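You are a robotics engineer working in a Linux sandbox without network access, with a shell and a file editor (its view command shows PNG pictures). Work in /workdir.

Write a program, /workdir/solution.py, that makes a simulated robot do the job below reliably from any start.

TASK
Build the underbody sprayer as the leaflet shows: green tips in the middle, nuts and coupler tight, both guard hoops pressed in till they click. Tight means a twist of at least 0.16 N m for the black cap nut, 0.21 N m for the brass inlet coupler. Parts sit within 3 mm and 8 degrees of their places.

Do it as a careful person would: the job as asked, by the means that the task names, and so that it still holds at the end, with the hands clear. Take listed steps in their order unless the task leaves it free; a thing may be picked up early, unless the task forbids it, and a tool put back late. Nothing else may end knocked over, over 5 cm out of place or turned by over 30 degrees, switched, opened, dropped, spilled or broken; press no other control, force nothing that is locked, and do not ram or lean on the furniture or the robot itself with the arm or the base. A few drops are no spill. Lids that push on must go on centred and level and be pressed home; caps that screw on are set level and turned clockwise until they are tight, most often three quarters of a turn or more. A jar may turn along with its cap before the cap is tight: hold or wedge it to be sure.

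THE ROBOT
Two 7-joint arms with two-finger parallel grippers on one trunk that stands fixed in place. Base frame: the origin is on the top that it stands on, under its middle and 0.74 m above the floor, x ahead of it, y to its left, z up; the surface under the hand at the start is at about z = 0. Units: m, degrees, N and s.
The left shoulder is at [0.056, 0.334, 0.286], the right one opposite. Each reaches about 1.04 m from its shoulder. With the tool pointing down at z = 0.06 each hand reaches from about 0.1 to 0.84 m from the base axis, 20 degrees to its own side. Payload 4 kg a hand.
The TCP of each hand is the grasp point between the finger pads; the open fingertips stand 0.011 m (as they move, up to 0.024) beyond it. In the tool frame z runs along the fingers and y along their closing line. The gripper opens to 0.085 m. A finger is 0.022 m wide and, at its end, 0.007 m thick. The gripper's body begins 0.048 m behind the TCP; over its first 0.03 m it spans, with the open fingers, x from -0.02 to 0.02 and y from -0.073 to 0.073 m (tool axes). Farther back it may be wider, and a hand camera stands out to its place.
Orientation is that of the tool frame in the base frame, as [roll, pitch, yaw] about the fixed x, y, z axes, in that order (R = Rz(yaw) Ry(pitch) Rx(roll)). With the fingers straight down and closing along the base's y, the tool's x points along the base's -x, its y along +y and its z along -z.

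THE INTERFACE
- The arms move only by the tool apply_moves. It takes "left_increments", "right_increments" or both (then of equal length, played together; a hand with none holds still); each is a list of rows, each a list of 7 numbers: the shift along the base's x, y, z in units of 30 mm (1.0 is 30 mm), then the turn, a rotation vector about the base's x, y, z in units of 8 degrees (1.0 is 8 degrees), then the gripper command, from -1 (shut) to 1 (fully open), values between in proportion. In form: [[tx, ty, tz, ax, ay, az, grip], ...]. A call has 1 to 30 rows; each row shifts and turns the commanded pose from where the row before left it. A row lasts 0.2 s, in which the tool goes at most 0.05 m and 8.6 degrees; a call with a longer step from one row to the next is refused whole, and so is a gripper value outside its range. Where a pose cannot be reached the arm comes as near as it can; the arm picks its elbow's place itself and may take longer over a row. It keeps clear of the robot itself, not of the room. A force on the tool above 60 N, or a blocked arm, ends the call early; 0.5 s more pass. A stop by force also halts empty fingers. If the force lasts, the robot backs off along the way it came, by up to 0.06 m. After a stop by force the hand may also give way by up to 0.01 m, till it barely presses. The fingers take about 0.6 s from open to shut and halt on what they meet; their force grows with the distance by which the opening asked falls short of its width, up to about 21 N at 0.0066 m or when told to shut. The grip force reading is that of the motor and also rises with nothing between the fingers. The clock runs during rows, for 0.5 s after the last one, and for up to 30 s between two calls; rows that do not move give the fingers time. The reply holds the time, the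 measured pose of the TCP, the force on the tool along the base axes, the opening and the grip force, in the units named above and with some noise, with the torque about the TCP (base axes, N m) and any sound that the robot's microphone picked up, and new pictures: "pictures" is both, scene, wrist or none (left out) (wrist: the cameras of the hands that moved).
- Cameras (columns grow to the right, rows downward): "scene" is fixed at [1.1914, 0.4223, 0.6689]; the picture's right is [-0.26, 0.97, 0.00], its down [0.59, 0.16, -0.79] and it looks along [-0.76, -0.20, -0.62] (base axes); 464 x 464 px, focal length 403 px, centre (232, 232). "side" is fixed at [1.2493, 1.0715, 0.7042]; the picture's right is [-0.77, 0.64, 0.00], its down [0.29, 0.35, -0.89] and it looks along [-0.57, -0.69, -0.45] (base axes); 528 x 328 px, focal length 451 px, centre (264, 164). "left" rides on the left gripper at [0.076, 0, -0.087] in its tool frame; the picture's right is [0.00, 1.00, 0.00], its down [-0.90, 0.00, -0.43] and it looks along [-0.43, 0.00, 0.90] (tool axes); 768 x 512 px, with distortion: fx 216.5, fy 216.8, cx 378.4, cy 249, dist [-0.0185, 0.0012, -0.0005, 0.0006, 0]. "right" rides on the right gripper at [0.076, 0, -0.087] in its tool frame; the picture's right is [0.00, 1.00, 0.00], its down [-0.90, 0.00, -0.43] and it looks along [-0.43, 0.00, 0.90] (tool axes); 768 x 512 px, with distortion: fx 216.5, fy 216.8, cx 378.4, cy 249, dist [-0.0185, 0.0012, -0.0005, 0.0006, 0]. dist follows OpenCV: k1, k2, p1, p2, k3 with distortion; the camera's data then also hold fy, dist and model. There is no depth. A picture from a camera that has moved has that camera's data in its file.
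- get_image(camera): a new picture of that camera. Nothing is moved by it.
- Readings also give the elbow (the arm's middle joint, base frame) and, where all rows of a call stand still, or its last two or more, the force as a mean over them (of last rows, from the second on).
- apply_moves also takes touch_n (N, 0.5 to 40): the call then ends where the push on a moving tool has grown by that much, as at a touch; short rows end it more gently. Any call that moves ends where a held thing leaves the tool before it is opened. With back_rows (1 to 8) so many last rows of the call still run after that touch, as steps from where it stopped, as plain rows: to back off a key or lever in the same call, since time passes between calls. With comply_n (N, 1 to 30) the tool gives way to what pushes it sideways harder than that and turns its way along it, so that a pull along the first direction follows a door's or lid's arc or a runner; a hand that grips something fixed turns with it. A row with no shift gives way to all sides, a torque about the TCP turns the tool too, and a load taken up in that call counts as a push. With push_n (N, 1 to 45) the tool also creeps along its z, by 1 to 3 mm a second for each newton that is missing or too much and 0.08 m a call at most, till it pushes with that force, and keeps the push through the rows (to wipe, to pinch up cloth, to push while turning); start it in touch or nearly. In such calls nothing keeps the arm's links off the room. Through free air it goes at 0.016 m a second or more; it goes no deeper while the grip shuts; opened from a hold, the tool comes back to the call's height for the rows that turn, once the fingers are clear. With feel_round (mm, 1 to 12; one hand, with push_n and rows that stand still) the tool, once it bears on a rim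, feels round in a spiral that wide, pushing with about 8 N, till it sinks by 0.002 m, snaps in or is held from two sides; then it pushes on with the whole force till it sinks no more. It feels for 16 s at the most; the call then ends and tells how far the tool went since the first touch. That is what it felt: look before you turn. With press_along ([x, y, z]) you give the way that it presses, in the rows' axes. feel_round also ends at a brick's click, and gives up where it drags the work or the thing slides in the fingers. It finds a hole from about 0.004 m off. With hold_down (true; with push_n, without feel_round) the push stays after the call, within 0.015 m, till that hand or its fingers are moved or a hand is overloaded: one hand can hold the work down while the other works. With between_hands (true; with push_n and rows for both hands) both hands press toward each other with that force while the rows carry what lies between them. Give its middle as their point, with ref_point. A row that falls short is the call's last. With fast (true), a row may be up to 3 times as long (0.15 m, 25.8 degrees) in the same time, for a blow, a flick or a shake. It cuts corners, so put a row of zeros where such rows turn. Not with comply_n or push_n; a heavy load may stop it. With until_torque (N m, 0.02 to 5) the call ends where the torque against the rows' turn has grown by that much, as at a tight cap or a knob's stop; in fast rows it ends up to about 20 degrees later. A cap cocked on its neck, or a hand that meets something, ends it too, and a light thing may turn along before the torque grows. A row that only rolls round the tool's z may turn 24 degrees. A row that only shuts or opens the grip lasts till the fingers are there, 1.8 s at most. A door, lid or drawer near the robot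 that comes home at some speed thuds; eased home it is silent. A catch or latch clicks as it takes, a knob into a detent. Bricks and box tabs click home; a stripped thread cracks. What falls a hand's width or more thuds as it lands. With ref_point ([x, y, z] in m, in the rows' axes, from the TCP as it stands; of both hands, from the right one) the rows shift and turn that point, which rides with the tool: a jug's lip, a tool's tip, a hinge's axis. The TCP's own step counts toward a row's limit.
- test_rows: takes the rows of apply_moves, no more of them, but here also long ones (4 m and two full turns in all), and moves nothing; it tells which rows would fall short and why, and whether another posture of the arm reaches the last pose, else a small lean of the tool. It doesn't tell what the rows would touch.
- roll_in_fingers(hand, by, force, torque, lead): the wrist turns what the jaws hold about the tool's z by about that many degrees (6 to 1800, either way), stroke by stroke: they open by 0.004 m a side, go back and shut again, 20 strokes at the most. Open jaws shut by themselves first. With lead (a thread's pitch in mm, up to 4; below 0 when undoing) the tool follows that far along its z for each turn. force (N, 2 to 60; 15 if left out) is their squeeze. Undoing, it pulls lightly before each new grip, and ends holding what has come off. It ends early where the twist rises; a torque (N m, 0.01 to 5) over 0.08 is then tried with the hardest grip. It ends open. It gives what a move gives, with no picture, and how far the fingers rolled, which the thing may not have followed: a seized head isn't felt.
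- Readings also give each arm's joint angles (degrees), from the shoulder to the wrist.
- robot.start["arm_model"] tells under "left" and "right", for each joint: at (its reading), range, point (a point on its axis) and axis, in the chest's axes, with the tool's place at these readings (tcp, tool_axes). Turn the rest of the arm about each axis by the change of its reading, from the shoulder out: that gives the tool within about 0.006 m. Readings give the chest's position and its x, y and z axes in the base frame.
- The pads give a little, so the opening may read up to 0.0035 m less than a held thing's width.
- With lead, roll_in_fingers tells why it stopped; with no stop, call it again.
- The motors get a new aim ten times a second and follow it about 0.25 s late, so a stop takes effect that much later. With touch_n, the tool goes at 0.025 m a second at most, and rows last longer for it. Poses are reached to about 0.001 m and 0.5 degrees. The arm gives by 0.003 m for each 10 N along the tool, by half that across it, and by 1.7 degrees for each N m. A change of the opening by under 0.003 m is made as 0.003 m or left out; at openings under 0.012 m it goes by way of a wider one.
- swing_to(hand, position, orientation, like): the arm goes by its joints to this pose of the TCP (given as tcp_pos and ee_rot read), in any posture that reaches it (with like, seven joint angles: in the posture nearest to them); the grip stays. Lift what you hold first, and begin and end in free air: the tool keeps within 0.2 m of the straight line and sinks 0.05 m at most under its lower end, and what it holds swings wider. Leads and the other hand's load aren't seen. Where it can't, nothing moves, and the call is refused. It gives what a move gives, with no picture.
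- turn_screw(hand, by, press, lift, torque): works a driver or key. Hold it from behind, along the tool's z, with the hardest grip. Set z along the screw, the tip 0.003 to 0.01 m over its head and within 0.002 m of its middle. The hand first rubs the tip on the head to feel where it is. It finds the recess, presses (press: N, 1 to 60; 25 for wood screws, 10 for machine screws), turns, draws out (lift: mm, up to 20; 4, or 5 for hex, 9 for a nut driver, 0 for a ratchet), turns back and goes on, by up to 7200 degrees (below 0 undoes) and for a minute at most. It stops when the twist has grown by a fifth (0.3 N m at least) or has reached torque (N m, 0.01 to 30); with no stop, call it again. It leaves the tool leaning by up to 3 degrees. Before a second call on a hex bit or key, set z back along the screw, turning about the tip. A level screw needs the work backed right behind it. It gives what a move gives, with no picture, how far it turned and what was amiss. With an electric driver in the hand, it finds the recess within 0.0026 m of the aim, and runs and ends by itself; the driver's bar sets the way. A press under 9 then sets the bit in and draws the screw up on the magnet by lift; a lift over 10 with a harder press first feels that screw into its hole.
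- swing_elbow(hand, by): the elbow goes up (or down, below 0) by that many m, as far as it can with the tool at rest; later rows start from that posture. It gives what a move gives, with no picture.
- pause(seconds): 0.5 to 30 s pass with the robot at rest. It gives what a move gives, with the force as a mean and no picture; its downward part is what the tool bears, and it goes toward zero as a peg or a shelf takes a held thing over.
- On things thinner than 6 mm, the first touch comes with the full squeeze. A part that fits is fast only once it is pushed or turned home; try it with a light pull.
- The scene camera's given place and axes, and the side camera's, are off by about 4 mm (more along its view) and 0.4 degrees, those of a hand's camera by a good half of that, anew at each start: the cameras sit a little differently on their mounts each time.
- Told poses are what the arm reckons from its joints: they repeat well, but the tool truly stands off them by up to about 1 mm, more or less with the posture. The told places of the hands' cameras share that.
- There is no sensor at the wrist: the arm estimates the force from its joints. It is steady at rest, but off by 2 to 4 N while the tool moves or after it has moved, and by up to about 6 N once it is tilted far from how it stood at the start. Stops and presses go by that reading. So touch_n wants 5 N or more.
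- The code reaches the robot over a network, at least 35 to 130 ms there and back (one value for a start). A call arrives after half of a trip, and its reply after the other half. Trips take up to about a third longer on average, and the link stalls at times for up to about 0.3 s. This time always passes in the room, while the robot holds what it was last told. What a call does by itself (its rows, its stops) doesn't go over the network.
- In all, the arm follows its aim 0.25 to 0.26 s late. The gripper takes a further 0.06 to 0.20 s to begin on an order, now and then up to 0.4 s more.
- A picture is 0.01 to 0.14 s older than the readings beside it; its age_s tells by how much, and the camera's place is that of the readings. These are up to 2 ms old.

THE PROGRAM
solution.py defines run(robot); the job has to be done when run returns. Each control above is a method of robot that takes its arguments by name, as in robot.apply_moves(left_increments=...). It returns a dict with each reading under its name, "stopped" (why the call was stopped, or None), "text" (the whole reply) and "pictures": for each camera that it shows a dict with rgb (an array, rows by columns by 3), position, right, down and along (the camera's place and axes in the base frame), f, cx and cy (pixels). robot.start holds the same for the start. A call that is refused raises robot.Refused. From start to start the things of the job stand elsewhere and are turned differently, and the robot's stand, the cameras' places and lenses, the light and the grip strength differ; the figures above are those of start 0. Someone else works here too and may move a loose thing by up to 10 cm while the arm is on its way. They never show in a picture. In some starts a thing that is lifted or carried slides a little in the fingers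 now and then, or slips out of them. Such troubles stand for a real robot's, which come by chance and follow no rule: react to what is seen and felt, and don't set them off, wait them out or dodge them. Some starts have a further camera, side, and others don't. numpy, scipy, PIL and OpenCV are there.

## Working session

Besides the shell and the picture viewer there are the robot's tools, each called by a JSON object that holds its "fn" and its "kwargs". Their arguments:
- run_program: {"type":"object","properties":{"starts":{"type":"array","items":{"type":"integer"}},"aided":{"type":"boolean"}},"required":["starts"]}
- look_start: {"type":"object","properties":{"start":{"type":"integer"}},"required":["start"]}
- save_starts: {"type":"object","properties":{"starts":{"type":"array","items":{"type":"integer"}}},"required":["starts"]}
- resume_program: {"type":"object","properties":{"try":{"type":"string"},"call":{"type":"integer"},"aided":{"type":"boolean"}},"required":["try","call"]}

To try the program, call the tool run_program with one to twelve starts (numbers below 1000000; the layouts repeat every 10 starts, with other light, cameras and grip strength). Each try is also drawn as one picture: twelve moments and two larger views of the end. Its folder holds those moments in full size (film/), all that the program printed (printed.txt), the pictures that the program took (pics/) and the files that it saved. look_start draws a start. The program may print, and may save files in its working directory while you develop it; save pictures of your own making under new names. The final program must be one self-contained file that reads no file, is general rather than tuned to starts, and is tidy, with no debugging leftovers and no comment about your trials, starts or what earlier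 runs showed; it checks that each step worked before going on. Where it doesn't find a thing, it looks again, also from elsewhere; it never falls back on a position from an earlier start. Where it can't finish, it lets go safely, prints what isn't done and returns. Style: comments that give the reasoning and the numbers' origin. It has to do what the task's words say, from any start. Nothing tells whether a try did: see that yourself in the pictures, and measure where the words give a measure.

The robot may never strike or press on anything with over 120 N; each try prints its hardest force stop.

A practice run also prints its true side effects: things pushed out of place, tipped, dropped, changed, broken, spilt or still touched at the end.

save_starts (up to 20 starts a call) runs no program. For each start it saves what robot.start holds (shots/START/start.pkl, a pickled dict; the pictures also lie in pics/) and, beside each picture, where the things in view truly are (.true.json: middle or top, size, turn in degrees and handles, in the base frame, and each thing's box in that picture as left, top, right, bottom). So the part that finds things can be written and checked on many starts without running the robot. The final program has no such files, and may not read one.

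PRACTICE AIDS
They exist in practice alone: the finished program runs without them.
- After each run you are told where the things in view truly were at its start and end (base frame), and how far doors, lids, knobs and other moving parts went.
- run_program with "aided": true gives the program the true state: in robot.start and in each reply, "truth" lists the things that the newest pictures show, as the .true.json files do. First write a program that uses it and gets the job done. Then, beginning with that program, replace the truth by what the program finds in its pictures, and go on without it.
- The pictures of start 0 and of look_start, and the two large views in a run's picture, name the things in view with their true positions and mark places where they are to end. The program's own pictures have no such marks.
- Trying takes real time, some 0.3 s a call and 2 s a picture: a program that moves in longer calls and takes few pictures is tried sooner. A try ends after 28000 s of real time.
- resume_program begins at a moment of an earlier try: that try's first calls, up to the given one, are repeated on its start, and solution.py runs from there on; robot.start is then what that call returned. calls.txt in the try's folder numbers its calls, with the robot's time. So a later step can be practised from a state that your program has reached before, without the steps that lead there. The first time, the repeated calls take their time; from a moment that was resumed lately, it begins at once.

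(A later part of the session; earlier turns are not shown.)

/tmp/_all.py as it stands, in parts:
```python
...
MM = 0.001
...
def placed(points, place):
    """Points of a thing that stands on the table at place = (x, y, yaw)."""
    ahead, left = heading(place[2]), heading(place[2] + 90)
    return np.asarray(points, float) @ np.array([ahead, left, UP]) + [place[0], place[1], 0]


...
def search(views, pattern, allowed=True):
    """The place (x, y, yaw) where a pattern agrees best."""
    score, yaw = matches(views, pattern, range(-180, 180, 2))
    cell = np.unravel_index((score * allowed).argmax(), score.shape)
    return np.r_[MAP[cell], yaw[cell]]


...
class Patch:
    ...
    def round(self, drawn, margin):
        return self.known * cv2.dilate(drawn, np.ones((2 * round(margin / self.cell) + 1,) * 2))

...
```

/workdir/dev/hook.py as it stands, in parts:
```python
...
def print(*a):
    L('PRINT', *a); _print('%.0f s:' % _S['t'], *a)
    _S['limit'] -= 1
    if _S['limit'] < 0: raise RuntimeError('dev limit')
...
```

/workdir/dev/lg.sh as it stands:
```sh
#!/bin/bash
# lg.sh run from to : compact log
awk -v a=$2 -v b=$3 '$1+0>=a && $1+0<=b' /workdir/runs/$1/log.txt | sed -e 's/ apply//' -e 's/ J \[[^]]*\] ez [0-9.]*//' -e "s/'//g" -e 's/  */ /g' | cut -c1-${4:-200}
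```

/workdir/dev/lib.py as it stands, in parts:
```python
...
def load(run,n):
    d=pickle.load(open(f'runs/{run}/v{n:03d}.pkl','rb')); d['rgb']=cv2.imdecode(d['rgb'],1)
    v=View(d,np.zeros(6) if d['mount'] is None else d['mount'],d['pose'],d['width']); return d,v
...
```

```bash
cd /workdir; cat dev/t_ins.py; python3 dev/t_ins.py 015 018 023 | tail -70; dev/lg.sh 026_start77 290 345 220
```

```text
import re,glob,sys,numpy as np
for f in sorted(sum([glob.glob(f'runs/{p}_start*/log.txt') for p in sys.argv[1:]],[])):
    L=open(f).read().split('\n')
    for i,l in enumerate(L):
        if re.search('PUT (black|brass)',l):
            q=next((k for k in range(i,len(L)) if 'INSERTED' in L[k] or 'PRINT' in L[k]),None)
            if 'INSERTED True' not in L[q]: continue
            S=[(x,[float(v) for v in re.search(r' p \[(.*?)\]',x).group(1).split()]) for x in L[i:q] if "'touch_n': 6" in x or 'push_n' in x]
            rest=S[-1][1][2]-float(re.search(r'above rest (\S+)',L[q]).group(1))
            if len(S)>1 or S[-1][1][2]-rest>1.5:
                t=next(re.search(r'turned (\d+)',x).group(1) for x in L[q:]+['DONE turned 0'] if 'DONE' in x)
                print(f[5:16],l[11:38].ljust(28),' '.join('%s %.1f (%.1f)'%('F' if 'feel' in x else 'p' if 'push' in x else 't',p[2]-rest,np.hypot(p[0]-S[0][1][0],p[1]-S[0][1][1])) for x,p in S),'turned',t)
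015_start40 black nut (-46, -12)         t 1.7 (0.0) turned 1229
015_start40 black nut (46, -12)          t 2.7 (0.0) p 0.9 (0.7) turned 1258
015_start40 black nut (132, -12)         t 2.0 (0.0) turned 1179
015_start43 black nut (-46, -12)         t 1.9 (0.0) turned 1280
015_start43 black nut (46, -12)          t 2.2 (0.0) turned 1270
015_start43 black nut (132, -12)         t 1.9 (0.0) turned 1274
015_start44 black nut (-46, -12)         t 2.2 (0.0) turned 1148
015_start44 black nut (-132, -12)        t 2.4 (0.0) turned 1241
015_start45 black nut (46, -12)          t 2.0 (0.0) turned 1255
015_start45 black nut (-132, -12)        t 2.8 (0.0) p 0.1 (0.8) turned 1229
015_start46 black nut (-46, -12)         t 2.7 (0.0) p 0.2 (0.6) turned 1249
015_start46 black nut (46, -12)          t 2.6 (0.0) p 0.3 (0.2) turned 1235
015_start46 black nut (132, -12)         t 3.1 (0.0) p 0.4 (0.8) turned 1246
015_start49 black nut (132, -12)         t 2.2 (0.0) turned 1234
018_start52 black nut (132, -12)         t 3.5 (0.0) p 3.0 (0.4) F -0.3 (2.5) turned 1232
018_start52 black nut (-46, -12)         t 3.3 (0.0) p 2.7 (0.6) F -0.5 (3.5) turned 1142
018_start52 black nut (-132, -12)        t 4.2 (0.0) p 4.1 (0.3) F -0.1 (6.9) turned 1232
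018_start55 black nut (132, -12)         t 2.8 (0.0) p 0.4 (0.4) turned 1242
018_start55 black nut (46, -12)          t 2.8 (0.0) p 0.6 (0.3) turned 1232
018_start55 black nut (-46, -12)         t 3.2 (0.0) p 0.9 (0.8) turned 1229
018_start55 black nut (-132, -12)        t 3.4 (0.0) p 0.5 (0.6) turned 1230
018_start56 black nut (-132, -12)        t 3.7 (0.0) p 3.0 (0.7) F -0.5 (6.2) turned 1145
018_start56 black nut (-46, -12)         t 2.2 (0.0) turned 1224
018_start56 black nut (46, -12)          t 3.0 (0.0) p 0.2 (0.9) turned 1233
018_start56 black nut (132, -12)         t 1.9 (0.0) turned 1234
018_start58 black nut (-132, -12)        t 3.3 (0.0) p 0.5 (0.8) turned 1197
018_start59 black nut (-46, -12)         t 2.7 (0.0) p 0.4 (0.1) turned 1247
023_start60 black nut (132, -12)         t 2.2 (0.0) turned 1145
023_start61 black nut (46, -12)          t 3.1 (0.0) p 0.5 (0.4) turned 1236
023_start62 black nut (46, -12)          t 3.0 (0.0) p 0.9 (0.1) turned 1235
023_start62 black nut (-132, -12)        t 4.1 (0.0) p 0.9 (1.2) turned 1238
023_start63 black nut (-132, -12)        t 2.4 (0.0) turned 1145
023_start63 black nut (-46, -12)         t 2.6 (0.0) p 0.2 (0.5) turned 1185
023_start66 black nut (-132, -12)        t 2.5 (0.0) p 0.0 (0.4) turned 1225
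023_start66 black nut (-46, -12)         t 3.8 (0.0) p 2.9 (0.7) F -0.5 (7.5) turned 1231
023_start67 black nut (-132, -12)        t 2.3 (0.0) turned 1190
023_start67 black nut (-46, -12)         t 3.0 (0.0) p 2.7 (0.1) F -2.3 (7.1) turned 0
023_start68 black nut (-132, -12)        t 4.0 (0.0) p 3.9 (0.5) F 0.1 (2.3) turned 1235
023_start69 black nut (132, -12)         t 1.9 (0.0) turned 1145
 291.4 #163 8 p [621.2 171.4 86.7 -20.1 0.1 0.0] F [-0.3, 0.0, -2.0] Mz -0.23 w 12.7 
 291.4 PUT yellow tip (-132, -12)
 294.2 #164 10 p [352.6 240.6 159.7 -20.1 -0.0 -0.1] F [1.4, -1.0, -0.1] Mz -0.17 w 12.7 
 294.2 VIEW 46
 294.2 INHAND yellow tip shift 0.1 0.9 0.0 score 0.87 
 294.2 SEEN None
 294.2 SEEN blue strainer [424.6 213.8 83.0] yaw -174 tilt 0 score 0.81
 294.2 LOCATE yellow tip [424.6 213.8 91.5] yaw -174 tilt 0 score 0.00 off bar model 0.3 -0.5 0.0
 295.6 #166 2 p [425.4 213.5 142.7 -20.1 0.1 0.0] F [-0.6, -0.2, -0.8] Mz -0.09 w 12.7 
 297.0 #167 4 {touch_n: 8} p [425.1 213.7 126.7 -20.1 -0.0 0.0] F [0.4, -1.4, 0.0] Mz -0.18 w 12.7 
 299.6 #168 10 {touch_n: 6} p [425.3 213.4 116.2 -20.1 0.1 0.0] F [-0.2, -0.7, 1.9] Mz 0.08 w 12.7 
 299.6 INSERTED True above rest -0.7 nudge 0.4 -0.3
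 300.7 #169 1 p [425.0 213.8 114.5 -19.7 0.1 0.0] F [0.0, -1.0, -0.5] Mz -0.05 w 21.1 
 302.3 #170 5 p [424.8 213.8 159.5 -19.7 0.1 -0.1] F [-0.7, -1.5, -2.1] Mz -0.25 w 21.1 
 303.7 #171 3 p [353.0 240.4 164.5 -19.7 0.2 -0.1] F [-0.2, -1.2, -1.2] Mz -0.19 w 21.1 
 303.7 VIEW 47
 303.7 SEEN yellow tip [424.7 212.9 91.5] yaw -174 tilt 0 score 0.74
 303.7 DONE yellow tip (-132, -12) turned 0
 303.7 TAKE yellow tip [620.8 274.9 15.0] yaw 0 tilt 0 score 0.86 pose [623.6 274.4 41.0 -10.0 -7.0 0.0] open 22.5 cost 0.4 for (132, -12)
 306.2 #173 8 p [536.7 289.4 98.0 -9.9 -7.0 0.1] F [-0.9, 0.6, 0.3] Mz -0.09 w 40.5 
 306.2 VIEW 48
 306.2 edges 270 [0.6193 0.1706 0.179 ] share 0.53
 306.2 REPLAN yellow tip [620.8 274.3 15.0] yaw 0 tilt 0 score 0.86 pose [623.7 273.8 41.0 -10.0 -7.0 0.0] open 22.5 cost 0.4
 307.7 #175 3 p [622.8 274.0 85.7 -9.9 -7.1 0.1] F [0.1, 0.7, -0.8] Mz -0.12 w 40.5 
 307.7 VIEW 49
 307.7 identify yellow tip [620.7 274.4 15.0] yaw 0 tilt 0 score 0.87
 309.6 #177 1 p [623.7 273.3 86.2 -9.9 -7.0 0.1] F [-0.6, 0.9, -0.7] Mz -0.12 w 22.4 
 312.4 #178 11 {touch_n: 8} p [624.0 273.9 40.7 -9.9 -7.0 0.1] F [0.4, 0.3, 0.5] Mz -0.06 w 22.4 
 313.5 #179 1 p [623.8 273.9 40.6 -9.9 -7.0 0.2] F [0.1, 0.1, -0.4] Mz -0.01 w 12.7 
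 315.7 #180 8 p [623.8 273.9 86.1 -9.9 -7.0 0.1] F [-0.2, 0.6, -1.9] Mz -0.36 w 12.7 
 315.7 PUT yellow tip (132, -12)
 319.1 #181 13 p [131.5 238.5 186.5 -59.9 -7.1 0.2] F [0.1, 0.6, -2.0] Mz -0.32 w 12.7 
 319.1 VIEW 50
 319.1 INHAND yellow tip shift 0.4 1.1 0.0 score 0.86 
 319.1 SEEN None
 319.1 SEEN blue strainer [161.2 185.2 83.0] yaw -174 tilt 0 score 0.79
 319.1 LOCATE yellow tip [161.2 185.2 91.5] yaw -174 tilt 0 score 0.00 off bar model -0.7 -0.3 0.0
 320.6 #183 2 p [163.4 181.8 143.4 -59.9 -7.0 0.3] F [-0.3, 0.1, -1.3] Mz 0.02 w 12.7 
 322.2 #184 5 {touch_n: 8} p [162.5 183.1 127.0 -59.9 -7.0 0.4] F [-0.7, -0.8, 0.1] Mz -0.02 w 12.7 
 324.9 #185 10 {touch_n: 6} p [162.5 182.6 117.2 -59.9 -7.0 0.4] F [-0.4, 0.2, 0.5] Mz -0.03 w 12.7 STOP stopped in row 10 (left hand): the force on the tool changed by as much as was asked; the commanded pose now l 
 324.9 INSERTED True above rest 0.1 nudge -0.1 0.0
 325.9 #186 1 p [162.4 182.6 117.1 -60.4 -7.0 0.4] F [-0.6, 0.0, -0.2] Mz -0.13 w 20.4 
 327.5 #187 5 p [162.1 182.5 162.0 -60.4 -6.9 0.3] F [0.3, 0.0, -2.3] Mz -0.26 w 20.4 
 328.9 #188 3 p [131.5 238.2 186.8 -60.0 -7.1 -0.2] F [-0.2, -1.4, -1.5] Mz -0.16 w 20.4 
 328.9 VIEW 51
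 328.9 SEEN yellow tip [160.9 184.7 91.5] yaw -174 tilt 0 score 0.59
 328.9 DONE yellow tip (132, -12) turned 0
 328.9 TAKE black nut [565.2 222.3 16.5] yaw 0 tilt 0 score 0.92 pose [565.2 222.3 35.9 -10.0 0.0 0.0] open 42.0 cost 0.0 for (-132, -12)
 333.3 #190 12 p [491.3 235.1 88.5 -10.1 -0.2 0.0] F [0.0, -0.9, -0.4] Mz -0.12 w 42.4 
 333.3 VIEW 52
 333.3 edges 270 [0.6189 0.1707 0.3383] share 0.45
 333.3 edges 40 [ 0.5649 0.2225 -3.6589] share 0.88
 333.3 REPLAN black nut [564.9 222.5 16.5] yaw 0 tilt 0 score 0.92 pose [564.9 222.5 35.9 -10.0 0.0 0.0] open 42.0 cost 0.0
 335.0 #192 3 p [564.9 222.5 80.3 -10.2 -0.3 0.0] F [-0.8, 0.0, -1.4] Mz -0.07 w 42.4 
 335.0 VIEW 53
 335.0 identify black nut [565.0 222.5 16.5] yaw 0 tilt 0 score 0.89
 336.1 #194 1 p [564.9 222.4 81.1 -10.2 0.2 -0.4] F [-0.3, -0.5, -1.9] Mz -0.05 w 42.4 
 338.9 #195 11 {touch_n: 8} p [564.8 222.6 35.0 -10.1 0.2 -0.3] F [-0.2, 0.0, 0.8] Mz 0.1 w 42.4 
 340.6 #196 1 p [564.6 222.6 35.0 -9.7 -0.1 -0.1] F [0.0, -0.4, -1.2] Mz -0.16 w 31.2 
 342.9 #197 8 p [564.8 222.4 80.3 -9.7 -0.1 -0.1] F [0.2, -0.2, -2.5] Mz -0.41 w 31.2 
 342.9 PUT black nut (-132, -12)
```

```bash
cd /workdir; for t in "342 375" "485 520" "650 700" "795 825"; do dev/lg.sh 026_start77 $t 240 | grep -v "VIEW\|edges\|fast" | sed 's/STOP.*/STOP/'; echo; done
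```

```text
 342.9 #197 8 p [564.8 222.4 80.3 -9.7 -0.1 -0.1] F [0.2, -0.2, -2.5] Mz -0.41 w 31.2 
 342.9 PUT black nut (-132, -12)
 345.8 #198 11 p [385.7 148.6 175.0 59.8 0.1 0.2] F [1.0, -0.1, -0.8] Mz -0.25 w 31.2 
 345.8 INHAND black nut shift -0.6 1.0 0.0 score 0.91 
 345.8 SEEN None
 345.8 SEEN yellow tip [424.7 212.3 91.5] yaw -174 tilt 0 score 0.76
 345.8 LOCATE black nut [424.7 212.3 86.5] yaw -174 tilt 0 score 0.00 off bar model 0.4 -2.0 0.0
 347.1 #200 2 p [424.8 212.4 153.3 60.1 -0.1 -0.2] F [-0.2, -1.3, -1.3] Mz -0.02 w 31.2 
 348.5 #201 4 {touch_n: 8} p [424.4 212.3 137.3 60.0 -0.0 -0.1] F [0.7, -0.8, 0.8] Mz 0.1 w 31.2 
 354.5 #202 29 {touch_n: 6} p [424.1 211.8 109.5 60.0 -0.0 -0.1] F [-0.2, 0.1, 1.4] Mz 0.14 w 31.2 STOP
 357.1 #203 10 {push_n: 7} p [424.5 211.6 108.8 60.1 0.1 -0.1] F [-1.6, 0.3, 7.5] Mz 0.14 w 31.2 
 374.0 #204 10 {push_n: 7, feel_round: 4} p [422.3 211.7 105.0 59.4 -0.3 -0.3] F [6.2, -1.5, 5.4] Mz -0.07 w 30.8 the left tool went since the first touch: [-0.0025, -0.0001, -0.0039]
 374.0 INSERTED True above rest -0.0 nudge -2.2 -0.4

 486.1 #274 11 {touch_n: 8} p [564.8 118.7 35.0 -30.1 0.1 -0.2] F [-0.8, -0.4, 0.4] Mz -0.08 w 42.4 
 487.4 #275 1 p [564.1 118.7 35.9 -30.1 -0.0 -0.2] F [-0.4, -0.2, -0.3] Mz -0.2 w 32.1 
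 489.6 #276 8 p [564.2 118.4 81.0 -30.1 0.1 -0.2] F [-0.9, -0.4, -2.9] Mz -0.27 w 32.1 
 489.6 PUT black nut (-46, -12)
 492.8 #277 12 p [286.2 144.2 175.2 50.0 0.2 -0.1] F [2.4, -0.8, -0.4] Mz -0.07 w 32.1 
 492.8 INHAND black nut shift -0.3 0.4 0.0 score 0.90 
 492.8 SEEN None
 492.8 SEEN green tip [335.6 200.0 91.5] yaw -175 tilt 0 score 0.90
 492.8 LOCATE black nut [335.6 200.0 86.5] yaw -175 tilt 0 score 0.00 off bar model 0.1 -2.3 0.0
 494.2 #279 2 p [334.6 199.9 153.9 49.9 0.1 -0.2] F [-1.3, -2.2, -0.1] Mz -0.14 w 32.1 
 495.6 #280 4 {touch_n: 8} p [334.7 199.3 138.2 49.9 0.1 -0.2] F [0.4, -1.2, 1.2] Mz -0.03 w 32.1 
 501.4 #281 29 {touch_n: 6} p [334.7 199.5 110.7 49.9 -0.0 -0.2] F [-0.1, -0.5, 1.2] Mz -0.04 w 32.1 STOP
 504.0 #282 10 {push_n: 7} p [334.9 199.3 110.7 49.9 0.1 -0.2] F [-0.8, -0.3, 6.8] Mz -0.03 w 32.1 

 650.8 #374 1 p [564.5 169.5 35.3 -19.9 -0.0 0.1] F [0.3, 0.4, 0.7] Mz 0.1 w 31.6 
 653.0 #375 8 p [565.3 170.0 80.4 -19.9 -0.0 0.1] F [-0.6, -0.4, -3.5] Mz -0.27 w 31.6 
 653.0 PUT black nut (46, -12)
 656.7 #376 13 p [181.4 145.7 175.4 39.7 0.2 0.2] F [2.3, -0.6, -1.1] Mz -0.18 w 31.6 
 656.7 INHAND black nut shift 0.1 -0.3 -0.0 score 0.86 
 656.7 SEEN None
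 656.7 SEEN green tip [241.9 193.7 91.5] yaw -176 tilt 0 score 0.90
 656.7 LOCATE black nut [241.9 193.7 86.5] yaw -176 tilt 0 score 0.00 off bar model 1.8 -1.1 0.0
 658.0 #378 2 p [241.1 193.7 153.8 39.9 -0.1 0.2] F [-0.9, -0.7, -0.9] Mz -0.08 w 31.6 
 659.6 #379 5 {touch_n: 8} p [241.2 193.3 137.9 40.1 -0.1 0.2] F [0.0, -0.3, -0.2] Mz 0.1 w 31.6 
 665.4 #380 29 {touch_n: 6} p [241.0 193.4 110.2 40.1 -0.1 0.2] F [0.4, 0.1, 0.4] Mz 0.09 w 31.6 STOP
 668.1 #381 10 {push_n: 7} p [241.0 194.5 108.7 40.1 0.1 0.5] F [-0.3, 4.1, 6.4] Mz 0.07 w 31.6 
 680.1 #382 10 {push_n: 7, feel_round: 4} p [235.6 201.3 106.1 39.5 -1.4 0.0] F [-8.3, -3.3, 6.2] Mz -0.12 w 31.2 the left tool went since the first touch: [-0.0056, 0.0067, -0.0027]
 680.1 INSERTED True above rest 0.8 nudge -6.2 7.7
 681.5 #383 1 p [235.6 201.3 106.1 39.6 -1.4 0.0] F [-1.0, -1.2, -1.4] Mz -0.13 w 39.2 
 683.1 #384 5 p [238.9 202.0 149.2 39.5 -0.9 -0.1] F [0.7, 0.7, -0.5] Mz -0.35 w 39.2 
 684.6 #385 3 p [185.0 144.6 157.8 42.0 0.1 0.0] F [0.2, 0.3, -1.5] Mz -0.14 w 39.2 
 684.6 SEEN None
 688.8 #387 17 p [257.3 188.0 202.7 -74.6 0.4 -0.1] F [-0.6, -0.8, -1.7] Mz -0.25 w 85.3 
 693.6 #389 20 p [255.7 176.5 202.7 64.8 0.1 0.1] F [0.4, 0.1, -2.1] Mz -0.12 w 85.3 
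 696.4 #391 10 p [260.4 181.5 196.9 -0.2 5.0 0.0] F [0.0, -1.8, -0.8] Mz -0.02 w 85.3 
 696.4 best 160 [ 0.2815 0.1904 -178.0102] [] share 0.55
 696.4 SURVEY bar [ 0.2815 0.1904 -178.0102] tray [0.6187 0.1696 0.2315] leaflet [ 0.268 -0.061 -176. ] mount [-0.3665 2.9046 1.1126 5.9235 1.425 0.2674]
 696.4 black nut [575.7 282.9 16.5] yaw 0 tilt 0 score 0.88
 696.4 brass coupler [467.4 67.5 15.9] yaw -21 tilt 90 score 0.81
 699.2 #393 7 p [169.4 144.8 168.8 40.2 -7.1 0.1] F [0.7, -0.8, -1.1] Mz -0.24 w 85.3 
 699.2 SEEN black nut [235.3 200.2 86.5] yaw -178 tilt 0 score 0.77

 795.4 #452 8 p [579.4 279.5 83.8 -39.9 -14.1 0.1] F [1.3, 0.8, -2.5] Mz -0.33 w 30.8 
 795.4 PUT black nut (132, -12)
 799.5 #453 16 p [90.8 216.2 193.6 -20.2 -7.1 -0.4] F [0.8, 0.6, -1.7] Mz -0.19 w 30.8 
 799.5 INHAND black nut shift 1.5 1.4 0.0 score 0.93 
 799.5 SEEN None
 799.5 SEEN yellow tip [149.1 193.6 91.5] yaw -178 tilt 0 score 0.62
 799.5 LOCATE black nut [149.1 193.6 86.5] yaw -178 tilt 0 score 0.00 off bar model 0.8 -1.0 0.0
 801.0 #455 2 p [154.8 190.9 156.8 -20.1 -14.2 0.0] F [-0.7, 0.5, -0.6] Mz -0.1 w 30.8 
 802.6 #456 5 {touch_n: 8} p [154.7 191.4 140.9 -20.0 -14.3 0.1] F [0.7, 0.8, -1.4] Mz 0.04 w 30.8 
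 808.8 #457 29 {touch_n: 6} p [154.8 192.1 109.3 -20.0 -14.2 0.1] F [0.9, 1.6, 1.4] Mz -0.01 w 30.8 STOP
 808.8 INSERTED True above rest 1.4 nudge 0.1 0.5
 810.3 #458 1 p [154.8 192.1 109.3 -20.0 -14.2 0.1] F [0.8, 1.3, 1.5] Mz 0.0 w 39.2 
 811.9 #459 5 p [154.4 191.9 154.0 -20.0 -14.2 0.0] F [0.3, 0.1, -2.4] Mz -0.5 w 39.2 
 813.8 #460 6 p [63.6 179.1 188.4 10.1 -6.9 -0.2] F [2.1, 0.8, -1.7] Mz -0.19 w 39.2 
 813.8 SEEN black nut [147.7 192.5 86.5] yaw -178 tilt 0 score 0.70
 815.5 #462 3 p [155.8 193.2 154.2 9.8 -21.1 0.0] F [0.6, 0.0, -1.9] Mz -0.14 w 44.4 
 818.3 #463 11 {touch_n: 8} p [156.2 193.2 108.5 9.9 -21.0 0.1] F [0.3, 1.9, 0.1] Mz 0.11 w 44.0 
 818.3 SCREW -21 10.0 -120.0
 819.5 #464 1 p [155.9 193.7 108.7 9.9 -21.0 0.2] F [-0.1, 3.2, -0.2] Mz 0.0 w 30.8 
 824.8 #466 1 p [146.6 185.3 107.7 -110.1 -21.2 0.3] F [1.4, -0.1, -0.8] Mz -0.07 w 41.2 
```

```bash
cd /workdir; cat > dev/t_nut.py <<'E'
import re,glob,sys,numpy as np
rows=[]
for f in sorted(sum([glob.glob(f'runs/{p}_start*/log.txt') for p in sys.argv[1:]],[])):
    L=open(f).read().split('\n')
    for i,l in enumerate(L):
        if re.search('PUT (black)',l):
            q=next((k for k in range(i,len(L)) if 'INSERTED' in L[k] or 'PRINT' in L[k]),None)
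            if 'INSERTED True' not in L[q]: continue
            S=[(x,[float(v) for v in re.search(r' p \[(.*?)\]',x).group(1).split()],eval(re.search(r' F (\[.*?\])',x).group(1))) for x in L[i:q] if "'touch_n': 6" in x or 'push_n' in x]
            rest=S[-1][1][2]-float(re.search(r'above rest (\S+)',L[q]).group(1))
            txt='\n'.join(L[i:q])
            off=np.array([float(v) for v in re.search(r'off bar model (.*)',txt).group(1).split()][:2])
            ih=np.array([float(v) for v in re.search(r'INHAND.*shift (\S+ \S+)',txt).group(1).split()])
            tr=re.search(r'TRUE off (\S+ \S+)',txt); tr=tr and tr.group(1)
            yaw,tilt=S[0][1][3:5]; a=np.radians(yaw); R=np.array([[np.cos(a),np.sin(a)],[np.sin(a),-np.cos(a)]])
            mv=R@(np.array(S[1][1][:2])-S[0][1][:2]) if len(S)>1 else None
            F=R@np.array(S[1][2][:2]) if len(S)>1 else None
            print(f[5:16],l[21:33].ljust(12),'yaw %4.0f tilt %3.0f'%(yaw,tilt),'t %4.1f'%(S[0][1][2]-rest),'off(tool) %5.1f %5.1f'%tuple(R@off),'inhand %5.1f %5.1f'%tuple(ih),'true',tr,'' if mv is None else 'push mv %5.1f %5.1f F %5.1f %5.1f'%(*mv,*F),'FEEL' if len(S)>2 else '')
E
python3 dev/t_nut.py 018 023 026; grep -n "def rot" -A8 src/0_head*
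```

```text
018_start50 (-132, -12)  yaw   70 tilt   0 t  0.4 off(tool)  -1.0   1.1 inhand  -0.0   0.1 true 1.5 0.1  
018_start50 (-46, -12)   yaw   60 tilt   0 t  0.3 off(tool)  -1.6   0.1 inhand   1.2  -0.4 true 2.4 -0.4  
018_start50 (46, -12)    yaw   60 tilt  -0 t  0.3 off(tool)  -0.4   0.3 inhand   0.2  -0.1 true 1.6 0.0  
018_start50 (132, -12)   yaw   50 tilt  -7 t  0.5 off(tool)   0.8   0.1 inhand  -1.0  -0.4 true 0.9 -0.2  
018_start51 (-132, -12)  yaw   60 tilt  -0 t  0.7 off(tool)   0.6  -0.4 inhand  -0.0  -0.4 true -0.1 0.6  
018_start51 (-46, -12)   yaw   60 tilt  -0 t  0.9 off(tool)  -1.2  -0.3 inhand  -0.1  -0.3 true -0.2 0.4  
018_start51 (46, -12)    yaw   50 tilt  -0 t  0.9 off(tool)   0.8   1.3 inhand  -0.2   0.3 true 0.4 0.1  
018_start51 (132, -12)   yaw   50 tilt  -0 t  0.6 off(tool)   0.5   0.9 inhand  -0.2  -0.1 true 0.4 0.1  
018_start52 (132, -12)   yaw   70 tilt  -0 t  3.5 off(tool)   0.2   1.0 inhand  -0.6   0.8 true -0.4 0.3 push mv   0.2  -0.3 F   1.5  -3.1 FEEL
018_start52 (46, -12)    yaw   70 tilt   0 t  0.6 off(tool)   0.4  -0.0 inhand  -0.2   0.8 true 0.1 -0.4  
018_start52 (-46, -12)   yaw   60 tilt   0 t  3.3 off(tool)   0.5   0.9 inhand  -1.6   0.6 true -0.9 0.1 push mv   0.3  -0.5 F   2.9  -2.7 FEEL
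018_start52 (-132, -12)  yaw   50 tilt   0 t  4.2 off(tool)   1.1   1.2 inhand  -0.3   0.2 true -0.3 -0.1 push mv   0.3   0.0 F   0.8   0.3 FEEL
018_start53 (-132, -12)  yaw   60 tilt   0 t  0.3 off(tool)   1.8  -0.6 inhand  -0.7   0.0 true -0.3 0.1  
018_start53 (-46, -12)   yaw   50 tilt  -0 t  0.0 off(tool)  -1.0  -0.4 inhand  -0.4   0.1 true 0.3 -0.6  
018_start53 (46, -12)    yaw   50 tilt  -0 t  0.1 off(tool)   0.1  -0.1 inhand  -0.6   0.2 true -0.2 -0.4  
018_start53 (132, -12)   yaw   40 tilt   0 t  0.3 off(tool)  -0.5   0.4 inhand   0.5   0.4 true 0.8 -0.5  
018_start54 (132, -12)   yaw   60 tilt  -0 t  0.3 off(tool)  -0.9  -0.8 inhand  -0.7   0.7 true 0.5 -0.3  
018_start54 (46, -12)    yaw   60 tilt  -0 t  0.2 off(tool)   0.9  -0.9 inhand  -0.5   0.4 true -0.6 0.3  
018_start54 (-46, -12)   yaw   50 tilt   0 t  0.6 off(tool)   0.1  -1.0 inhand  -0.6   0.2 true -0.7 0.2  
018_start54 (-132, -12)  yaw   50 tilt   0 t  0.3 off(tool)   0.8  -0.0 inhand  -0.3   0.4 true -0.1 -0.0  
018_start55 (132, -12)   yaw   70 tilt  -0 t  2.8 off(tool)   1.3   0.2 inhand   0.0  -0.2 true 0.3 0.4 push mv  -0.4  -0.2 F  -2.2  -3.2 
018_start55 (46, -12)    yaw   70 tilt  -0 t  2.8 off(tool)   0.4   0.9 inhand   0.8   0.6 true 0.9 0.5 push mv  -0.1  -0.3 F  -0.8  -5.3 
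018_start55 (-46, -12)   yaw   70 tilt  -0 t  3.2 off(tool)   0.7   1.1 inhand   0.1   0.2 true 0.6 0.7 push mv  -0.1  -0.8 F   0.4  -4.3 
018_start55 (-132, -12)  yaw   60 tilt   0 t  3.4 off(tool)   1.0   2.1 inhand  -0.8   0.0 true -0.0 0.4 push mv   0.1  -0.5 F  -2.7  -3.7 
018_start56 (-132, -12)  yaw   50 tilt  -0 t  3.7 off(tool)   1.3   0.6 inhand   0.1  -0.2 true -0.1 -0.6 push mv   0.5   0.5 F  -0.0   0.6 FEEL
018_start56 (-46, -12)   yaw   50 tilt  -0 t  2.2 off(tool)   0.6   1.3 inhand  -0.8   0.1 true 0.1 -0.3  
018_start56 (46, -12)    yaw   40 tilt   0 t  3.0 off(tool)   1.8  -0.2 inhand   0.9  -0.2 true 0.3 -0.3 push mv  -0.7   0.4 F  -3.2  -1.9 
018_start56 (132, -12)   yaw   40 tilt  -0 t  1.9 off(tool)   1.4   0.5 inhand   0.6  -0.0 true -0.3 -0.1  
018_start57 (-132, -12)  yaw   60 tilt  -0 t  0.4 off(tool)  -0.3   1.5 inhand  -0.7   0.4 true -0.0 0.3  
018_start57 (-46, -12)   yaw   50 tilt  -0 t  0.4 off(tool)  -1.3   0.2 inhand  -0.6   0.3 true 0.5 -0.1  
018_start57 (46, -12)    yaw   40 tilt  -0 t  0.7 off(tool)  -0.5  -0.0 inhand  -0.0  -0.8 true 0.7 0.7  
018_start57 (132, -12)   yaw    0 tilt -14 t  0.0 off(tool)  -0.4   0.5 inhand   0.2   0.4 true 1.7 0.2  
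018_start58 (132, -12)   yaw   60 tilt  -0 t  0.3 off(tool)   0.7  -0.8 inhand   0.1   0.0 true -0.4 -0.1  
018_start58 (46, -12)    yaw   70 tilt  -0 t  0.5 off(tool)   0.4  -0.9 inhand   0.5   0.6 true -0.7 -0.5  
018_start58 (-46, -12)   yaw   70 tilt  -0 t  0.9 off(tool)   0.8   0.0 inhand   1.0  -0.3 true -1.0 -0.5  
018_start58 (-132, -12)  yaw -100 tilt   8 t  3.3 off(tool)  -1.0  -1.5 inhand   0.0   0.0 true 0.8 0.1 push mv  -0.8   0.0 F   0.7   4.6 
018_start59 (-132, -12)  yaw   60 tilt   0 t  0.5 off(tool)  -1.0   1.1 inhand  -0.3   0.1 true 0.0 -0.4  
018_start59 (-46, -12)   yaw   60 tilt   0 t  2.7 off(tool)  -1.2   0.3 inhand  -0.3   0.3 true -0.2 -0.1 push mv  -0.1  -0.1 F   0.5  -1.8 
018_start59 (46, -12)    yaw   60 tilt  -0 t  0.4 off(tool)  -0.9   0.4 inhand  -0.4   0.1 true 0.4 0.3  
018_start59 (132, -12)   yaw   50 tilt   0 t -0.2 off(tool)  -0.1   0.5 inhand  -1.1  -0.3 true -0.0 -0.5  
023_start60 (-132, -12)  yaw   70 tilt  -0 t  0.5 off(tool)  -1.1   0.3 inhand  -0.7  -0.4 true None  
023_start60 (-46, -12)   yaw   60 tilt   0 t  0.2 off(tool)  -0.6  -0.3 inhand  -0.3  -0.3 true None  
023_start60 (46, -12)    yaw   60 tilt  -0 t  0.4 off(tool)  -1.3   0.2 inhand  -0.3  -0.6 true None  
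023_start60 (132, -12)   yaw   50 tilt  -7 t  2.2 off(tool)  -0.9   1.0 inhand  -0.5  -0.5 true None  
023_start61 (-132, -12)  yaw   60 tilt   0 t  0.3 off(tool)   1.4   1.4 inhand  -1.4   0.4 true None  
023_start61 (-46, -12)   yaw   60 tilt  -0 t  0.2 off(tool)   0.4   0.5 inhand  -1.1   0.5 true None  
023_start61 (46, -12)    yaw   50 tilt  -0 t  3.1 off(tool)  -0.7   0.6 inhand  -0.9   0.6 true None push mv   0.0  -0.4 F   1.8  -4.2 
023_start61 (132, -12)   yaw   50 tilt   0 t  0.3 off(tool)   1.0   1.5 inhand  -0.2   1.3 true None  
023_start62 (132, -12)   yaw   70 tilt  -0 t  0.5 off(tool)  -0.4  -0.1 inhand  -0.1   0.6 true None  
023_start62 (46, -12)    yaw   70 tilt  -0 t  3.0 off(tool)   1.0   1.1 inhand  -0.1   0.1 true None push mv   0.0   0.1 F  -0.2  -3.9 
023_start62 (-46, -12)   yaw   60 tilt   0 t  0.8 off(tool)   0.9   0.8 inhand  -0.6  -0.1 true None  
023_start62 (-132, -12)  yaw   50 tilt   0 t  4.1 off(tool)   1.0   1.5 inhand   0.6  -0.2 true None push mv  -1.0  -0.7 F  -2.7  -2.6 
023_start63 (-132, -12)  yaw   60 tilt  -0 t  2.4 off(tool)   0.7  -1.6 inhand  -0.4  -0.5 true None  
023_start63 (-46, -12)   yaw   50 tilt  -0 t  2.6 off(tool)   1.4  -0.7 inhand  -0.0  -0.4 true None push mv   0.0   0.5 F  -1.2  -2.9 
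023_start63 (46, -12)    yaw   50 tilt   0 t  0.3 off(tool)   0.6   0.1 inhand   0.2  -0.6 true None  
023_start63 (132, -12)   yaw   40 tilt  -0 t  0.0 off(tool)   0.3   0.5 inhand   0.5  -0.5 true None  
023_start64 (132, -12)   yaw   60 tilt   0 t  0.4 off(tool)  -0.4  -1.1 inhand  -0.5  -0.4 true None  
023_start64 (46, -12)    yaw   60 tilt  -0 t  0.4 off(tool)  -0.3   1.0 inhand  -0.0  -0.6 true None  
023_start64 (-46, -12)   yaw   50 tilt  -0 t  0.3 off(tool)  -0.4   0.8 inhand   0.2  -0.7 true None  
023_start64 (-132, -12)  yaw   50 tilt  -0 t  1.1 off(tool)  -0.5   1.1 inhand  -0.2  -0.4 true None  
023_start65 (132, -12)   yaw   70 tilt   0 t  0.1 off(tool)   1.4  -0.3 inhand   0.2  -0.7 true None  
023_start65 (46, -12)    yaw   70 tilt  -0 t  0.2 off(tool)  -0.2   0.2 inhand   0.6  -0.6 true None  
023_start65 (-46, -12)   yaw   70 tilt   0 t  0.2 off(tool)   0.6   0.5 inhand   0.3  -1.1 true None  
023_start65 (-132, -12)  yaw   60 tilt  -7 t  0.5 off(tool)   1.0   0.8 inhand  -0.3  -0.9 true None  
023_start66 (-132, -12)  yaw   50 tilt   0 t  2.5 off(tool)   1.0  -0.6 inhand   0.2  -0.1 true None push mv   0.0   0.4 F  -1.4  -1.5 
023_start66 (-46, -12)   yaw   50 tilt   0 t  3.8 off(tool)   1.6   1.1 inhand  -0.3   0.6 true None push mv   0.4   0.5 F   1.2  -2.0 FEEL
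023_start66 (46, -12)    yaw   50 tilt  -0 t  0.3 off(tool)   0.6   0.2 inhand   0.7  -0.3 true None  
023_start66 (132, -12)   yaw   50 tilt   0 t -0.2 off(tool)  -0.6   0.8 inhand   0.4   0.3 true None  
023_start67 (-132, -12)  yaw   60 tilt   0 t  2.3 off(tool)  -0.9  -0.1 inhand  -0.5   0.5 true None  
023_start67 (-46, -12)   yaw   50 tilt  -0 t  3.0 off(tool)  -0.5   0.0 inhand  -0.4   0.7 true None push mv   0.0  -0.1 F   0.5  -1.6 FEEL
023_start68 (132, -12)   yaw   60 tilt  -0 t  0.1 off(tool)   0.6   0.4 inhand  -1.4  -0.7 true None  
023_start68 (46, -12)    yaw   60 tilt   0 t  0.1 off(tool)   0.3   1.3 inhand  -0.7  -0.5 true None  
023_start68 (-46, -12)   yaw   70 tilt  -0 t  0.0 off(tool)  -0.1  -1.1 inhand  -0.8  -0.8 true None  
023_start68 (-132, -12)  yaw   90 tilt   7 t  4.0 off(tool)   0.2   1.2 inhand   1.0  -0.8 true None push mv  -0.5  -0.1 F   1.4   0.4 FEEL
023_start69 (-132, -12)  yaw   60 tilt  -0 t  0.1 off(tool)   0.5  -0.7 inhand  -0.2  -0.5 true None  
023_start69 (-46, -12)   yaw   60 tilt  -0 t  0.2 off(tool)   0.9  -0.3 inhand   0.8  -0.7 true None  
023_start69 (46, -12)    yaw   60 tilt  -0 t  0.4 off(tool)   0.3  -1.0 inhand  -0.6  -0.5 true None  
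023_start69 (132, -12)   yaw   60 tilt  -0 t  1.9 off(tool)   1.1   1.5 inhand   0.4  -0.7 true None  
026_start70 (-132, -12)  yaw   70 tilt  -0 t  0.3 off(tool)  -0.1  -1.0 inhand   0.4  -0.5 true None  
026_start70 (-46, -12)   yaw   60 tilt   0 t -0.8 off(tool)   0.2   0.1 inhand  -0.5  -0.2 true None  
026_start70 (46, -12)    yaw   60 tilt  -0 t  0.3 off(tool)  -0.3  -1.0 inhand  -0.5  -0.6 true None  
026_start70 (132, -12)   yaw   50 tilt  -7 t -0.1 off(tool)   1.1  -0.4 inhand  -0.5  -0.9 true None  
026_start77 (-132, -12)  yaw   60 tilt  -0 t  4.5 off(tool)  -1.5   1.3 inhand  -0.6   1.0 true None push mv   0.0   0.4 F  -0.5  -1.5 FEEL
026_start77 (-46, -12)   yaw   50 tilt  -0 t  4.8 off(tool)  -1.7   1.6 inhand  -0.3   0.4 true None push mv  -0.0   0.3 F  -0.7  -0.4 FEEL
026_start77 (46, -12)    yaw   40 tilt  -0 t  4.9 off(tool)   0.7   2.0 inhand   0.1  -0.3 true None push mv   0.7  -0.8 F   2.4  -3.3 FEEL
026_start77 (132, -12)   yaw  -20 tilt -14 t  1.4 off(tool)   1.1   0.7 inhand   1.5   1.4 true None  
63:def rot(yaw, tilt=0.0, roll=0.0):
64-    """Tool axes. Yaw points to the camera's side; with tilt > 0 the fingers lean that way."""
65-    return Rotation.from_euler('xyz', [180 + roll, -tilt, yaw], degrees=True).as_matrix()
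66-
```

```bash
cd /workdir; cat > /tmp/a.py <<'E'
exec(open('dev/lib.py').read())
import re
R_=[]
for f in sorted(glob.glob('runs/018_start*/log.txt')):
    L=open(f).read().split('\n'); run=f.split('/')[1]
    for i,l in enumerate(L):
        if re.search('PUT (black|brass|green|yellow)',l):
            q=next((k for k in range(i,len(L)) if 'INSERTED' in L[k] or 'PRINT' in L[k]),None)
            if 'INSERTED True' not in L[q]: continue
            txt='\n'.join(L[i:q]); n=int(re.search(r'VIEW (\d+)',txt).group(1))
            d=pickle.load(open(f'runs/{run}/v{n:03d}.pkl','rb'))
            loc=np.array([float(v) for v in re.search(r'LOCATE.*?\[(.*?)\]',txt).group(1).split()][:2])
            off=np.array([float(v) for v in re.search(r'off bar model (.*)',txt).group(1).split()][:2])
            S=[[float(v) for v in re.search(r' p \[(.*?)\]',x).group(1).split()] for x in L[i:q] if "'touch_n': 6" in x or 'push_n' in x]
            rest=S[-1][2]-float(re.search(r'above rest (\S+)',L[q]).group(1))
            fam='tip' if 'nut' in l else 'strainer'
            t=min([t for t in d['truth'] if fam in t['name']],key=lambda t:np.linalg.norm(np.array(t['centre'][:2])*1000-loc))
            b=[t for t in d['truth'] if 'bar' in t['name']][0]
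            spot=eval(re.search(r'\(.*\)',l).group(0))
            port=placed([*np.multiply(spot,MM),0],(b['centre'][0],b['centre'][1],b['yaw']))[:2]*1000
            tc=np.array(t['centre'][:2])*1000
            R_.append((l.split()[3],loc-tc,loc-off-tc,S[0][2]-rest))
            if 'nut' in l: print(run,spot,'t %.1f'%(S[0][2]-rest),'loc-true',(loc-tc).round(1),'model-true',(loc-off-tc).round(1),'true-port',(tc-port).round(1),t['tilt'], b['yaw'])
for k in 'nut','coupler','tip':
    A=np.array([r[1] for r in R_ if r[0]==k]);B=np.array([r[2] for r in R_ if r[0]==k])
    print(k,len(A),'loc',A.mean(0),A.std(0),'model',B.mean(0),B.std(0),'avg',((A+B)/2).mean(0),((A+B)/2).std(0))
E
python3 /tmp/a.py
```

```text
018_start50 (-132, -12) t 0.4 loc-true [-0.3 -0.1] model-true [-1.   1.2] true-port [-0.2 -0.7] 0 179.0
018_start50 (-46, -12) t 0.3 loc-true [-0.7 -0.9] model-true [0.  0.6] true-port [-0.2 -1.2] 0 179.0
018_start50 (46, -12) t 0.3 loc-true [-1.5 -0.7] model-true [-1.6 -0.2] true-port [-0.2 -0.8] 0 179.0
018_start50 (132, -12) t 0.5 loc-true [-1.5 -0.1] model-true [-2.1 -0.7] true-port [ 1.5 -1.6] 0 178.0
018_start51 (-132, -12) t 0.7 loc-true [-1.4  0.3] model-true [-1.3 -0.4] true-port [0.2 0.7] 0 -179.0
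018_start51 (-46, -12) t 0.9 loc-true [-1.1  0.9] model-true [-0.2  1.8] true-port [-0.8 -0.8] 0 -179.0
018_start51 (46, -12) t 0.9 loc-true [-0.9  0.5] model-true [-2.4  0.7] true-port [1. 0.] 0 -180.0
018_start51 (132, -12) t 0.6 loc-true [0. 0.] model-true [-1.   0.2] true-port [0. 0.] 0 -180.0
018_start52 (132, -12) t 3.5 loc-true [ 0.6 -0.6] model-true [-0.4 -0.4] true-port [0.8 0.6] 0 18.0
018_start52 (46, -12) t 0.6 loc-true [0.1 0.2] model-true [ 0.  -0.2] true-port [0.5 0. ] 0 17.0
018_start52 (-46, -12) t 3.3 loc-true [ 1.1 -0.7] model-true [ 0.1 -0.7] true-port [ 0.5 -0.1] 0 17.0
018_start52 (-132, -12) t 4.2 loc-true [0.6 0. ] model-true [-1.  -0.1] true-port [1.4 0.8] 0 15.0
018_start53 (-132, -12) t 0.3 loc-true [-0.2  0.4] model-true [-0.6 -1.4] true-port [0.8 1.1] 0 -177.0
018_start53 (-46, -12) t 0.0 loc-true [0.2 0.7] model-true [1.2 1.2] true-port [-1.3 -1.4] 0 -177.0
018_start53 (46, -12) t 0.1 loc-true [-0.3 -0.8] model-true [-0.3 -0.9] true-port [0.4 0.6] 0 -178.0
018_start53 (132, -12) t 0.3 loc-true [ 0.2 -0.7] model-true [ 0.3 -0.1] true-port [ 0.3 -0.4] 0 -178.0
018_start54 (132, -12) t 0.3 loc-true [ 0.1 -0.7] model-true [ 1.2 -0.3] true-port [-0.5  0.5] 0 -9.0
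018_start54 (46, -12) t 0.2 loc-true [ 0.5 -0.5] model-true [ 0.8 -1.7] true-port [-0.6  1. ] 0 -9.0
018_start54 (-46, -12) t 0.6 loc-true [-0.1 -0.1] model-true [ 0.6 -0.8] true-port [-0.7  0.7] 0 -9.0
018_start54 (-132, -12) t 0.3 loc-true [ 0.4 -0.2] model-true [-0.1 -0.8] true-port [0.3 0.2] 0 -9.0
018_start55 (132, -12) t 2.8 loc-true [-0.8  0.6] model-true [-1.4 -0.6] true-port [0.7 0.2] 0 9.0
018_start55 (46, -12) t 2.8 loc-true [-0.4  0.3] model-true [-1.4  0.2] true-port [ 0.7 -0.3] 0 9.0
018_start55 (-46, -12) t 3.2 loc-true [-0.7  0.6] model-true [-2.   0.3] true-port [1.6 0. ] 0 9.0
018_start55 (-132, -12) t 3.4 loc-true [0.5 0.7] model-true [-1.8  0.9] true-port [0.5 0.5] 0 9.0
018_start56 (-132, -12) t 3.7 loc-true [0.2 1. ] model-true [-1.1  0.4] true-port [1.5 0.2] 0 176.0
018_start56 (-46, -12) t 2.2 loc-true [0.  1.4] model-true [-1.4  1.8] true-port [ 2.  -1.1] 0 174.0
018_start56 (46, -12) t 3.0 loc-true [0.8 1.4] model-true [-0.4  0.1] true-port [ 0.2 -0.5] 0 173.0
018_start56 (132, -12) t 1.9 loc-true [0.5 1.2] model-true [-0.9  0.7] true-port [ 0.6 -1.2] 0 168.0
018_start57 (-132, -12) t 0.4 loc-true [-0.3 -0.8] model-true [-1.5  0.2] true-port [1.  0.3] 0 -174.0
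018_start57 (-46, -12) t 0.4 loc-true [-0.1 -0.4] model-true [0.6 0.7] true-port [-1.5 -0.7] 0 -174.0
018_start57 (46, -12) t 0.7 loc-true [ 0.1 -0.1] model-true [0.5 0.2] true-port [-1.  -0.1] 0 -174.0
018_start57 (132, -12) t 0.0 loc-true [0.1 0. ] model-true [0.5 0.5] true-port [-1.5 -0.1] 0 -174.0
018_start58 (132, -12) t 0.3 loc-true [0.9 1.3] model-true [1.2 0.3] true-port [-0.7  1.1] 0 -17.0
018_start58 (46, -12) t 0.5 loc-true [0.7 0.6] model-true [ 1.4 -0.1] true-port [-0.5  0.9] 0 -17.0
018_start58 (-46, -12) t 0.9 loc-true [0.4 1.2] model-true [0.1 0.5] true-port [0.5 1. ] 0 -17.0
018_start58 (-132, -12) t 3.3 loc-true [1.4 0.9] model-true [-0.2  0.2] true-port [1.1 1.1] 0 -20.0
018_start59 (-132, -12) t 0.5 loc-true [ 0.2 -0.4] model-true [-0.3  1. ] true-port [ 0.6 -1.5] 0 172.0
018_start59 (-46, -12) t 2.7 loc-true [-0.1 -0.4] model-true [0.2 0.8] true-port [-0.3 -1.7] 0 171.0
018_start59 (46, -12) t 0.4 loc-true [-0.4 -0.3] model-true [-0.3  0.7] true-port [ 0.2 -0.8] 0 170.0
018_start59 (132, -12) t -0.2 loc-true [-0.1 -0.6] model-true [-0.4 -0.2] true-port [-0.7 -2. ] 0 169.0
nut 40 loc [-0.032  0.128] [0.668 0.686] model [-0.41  0.14] [0.969 0.762] avg [-0.221  0.134] [0.716 0.602]
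coupler 10 loc [-0.02  0.18] [0.6   0.747] model [-0.02 -0.09] [0.747 0.817] avg [-0.02   0.045] [0.651 0.668]
tip 40 loc [-0.235  0.382] [0.733 0.538] model [-0.272  0.117] [0.684 0.606] avg [-0.254  0.25 ] [0.664 0.504]
```

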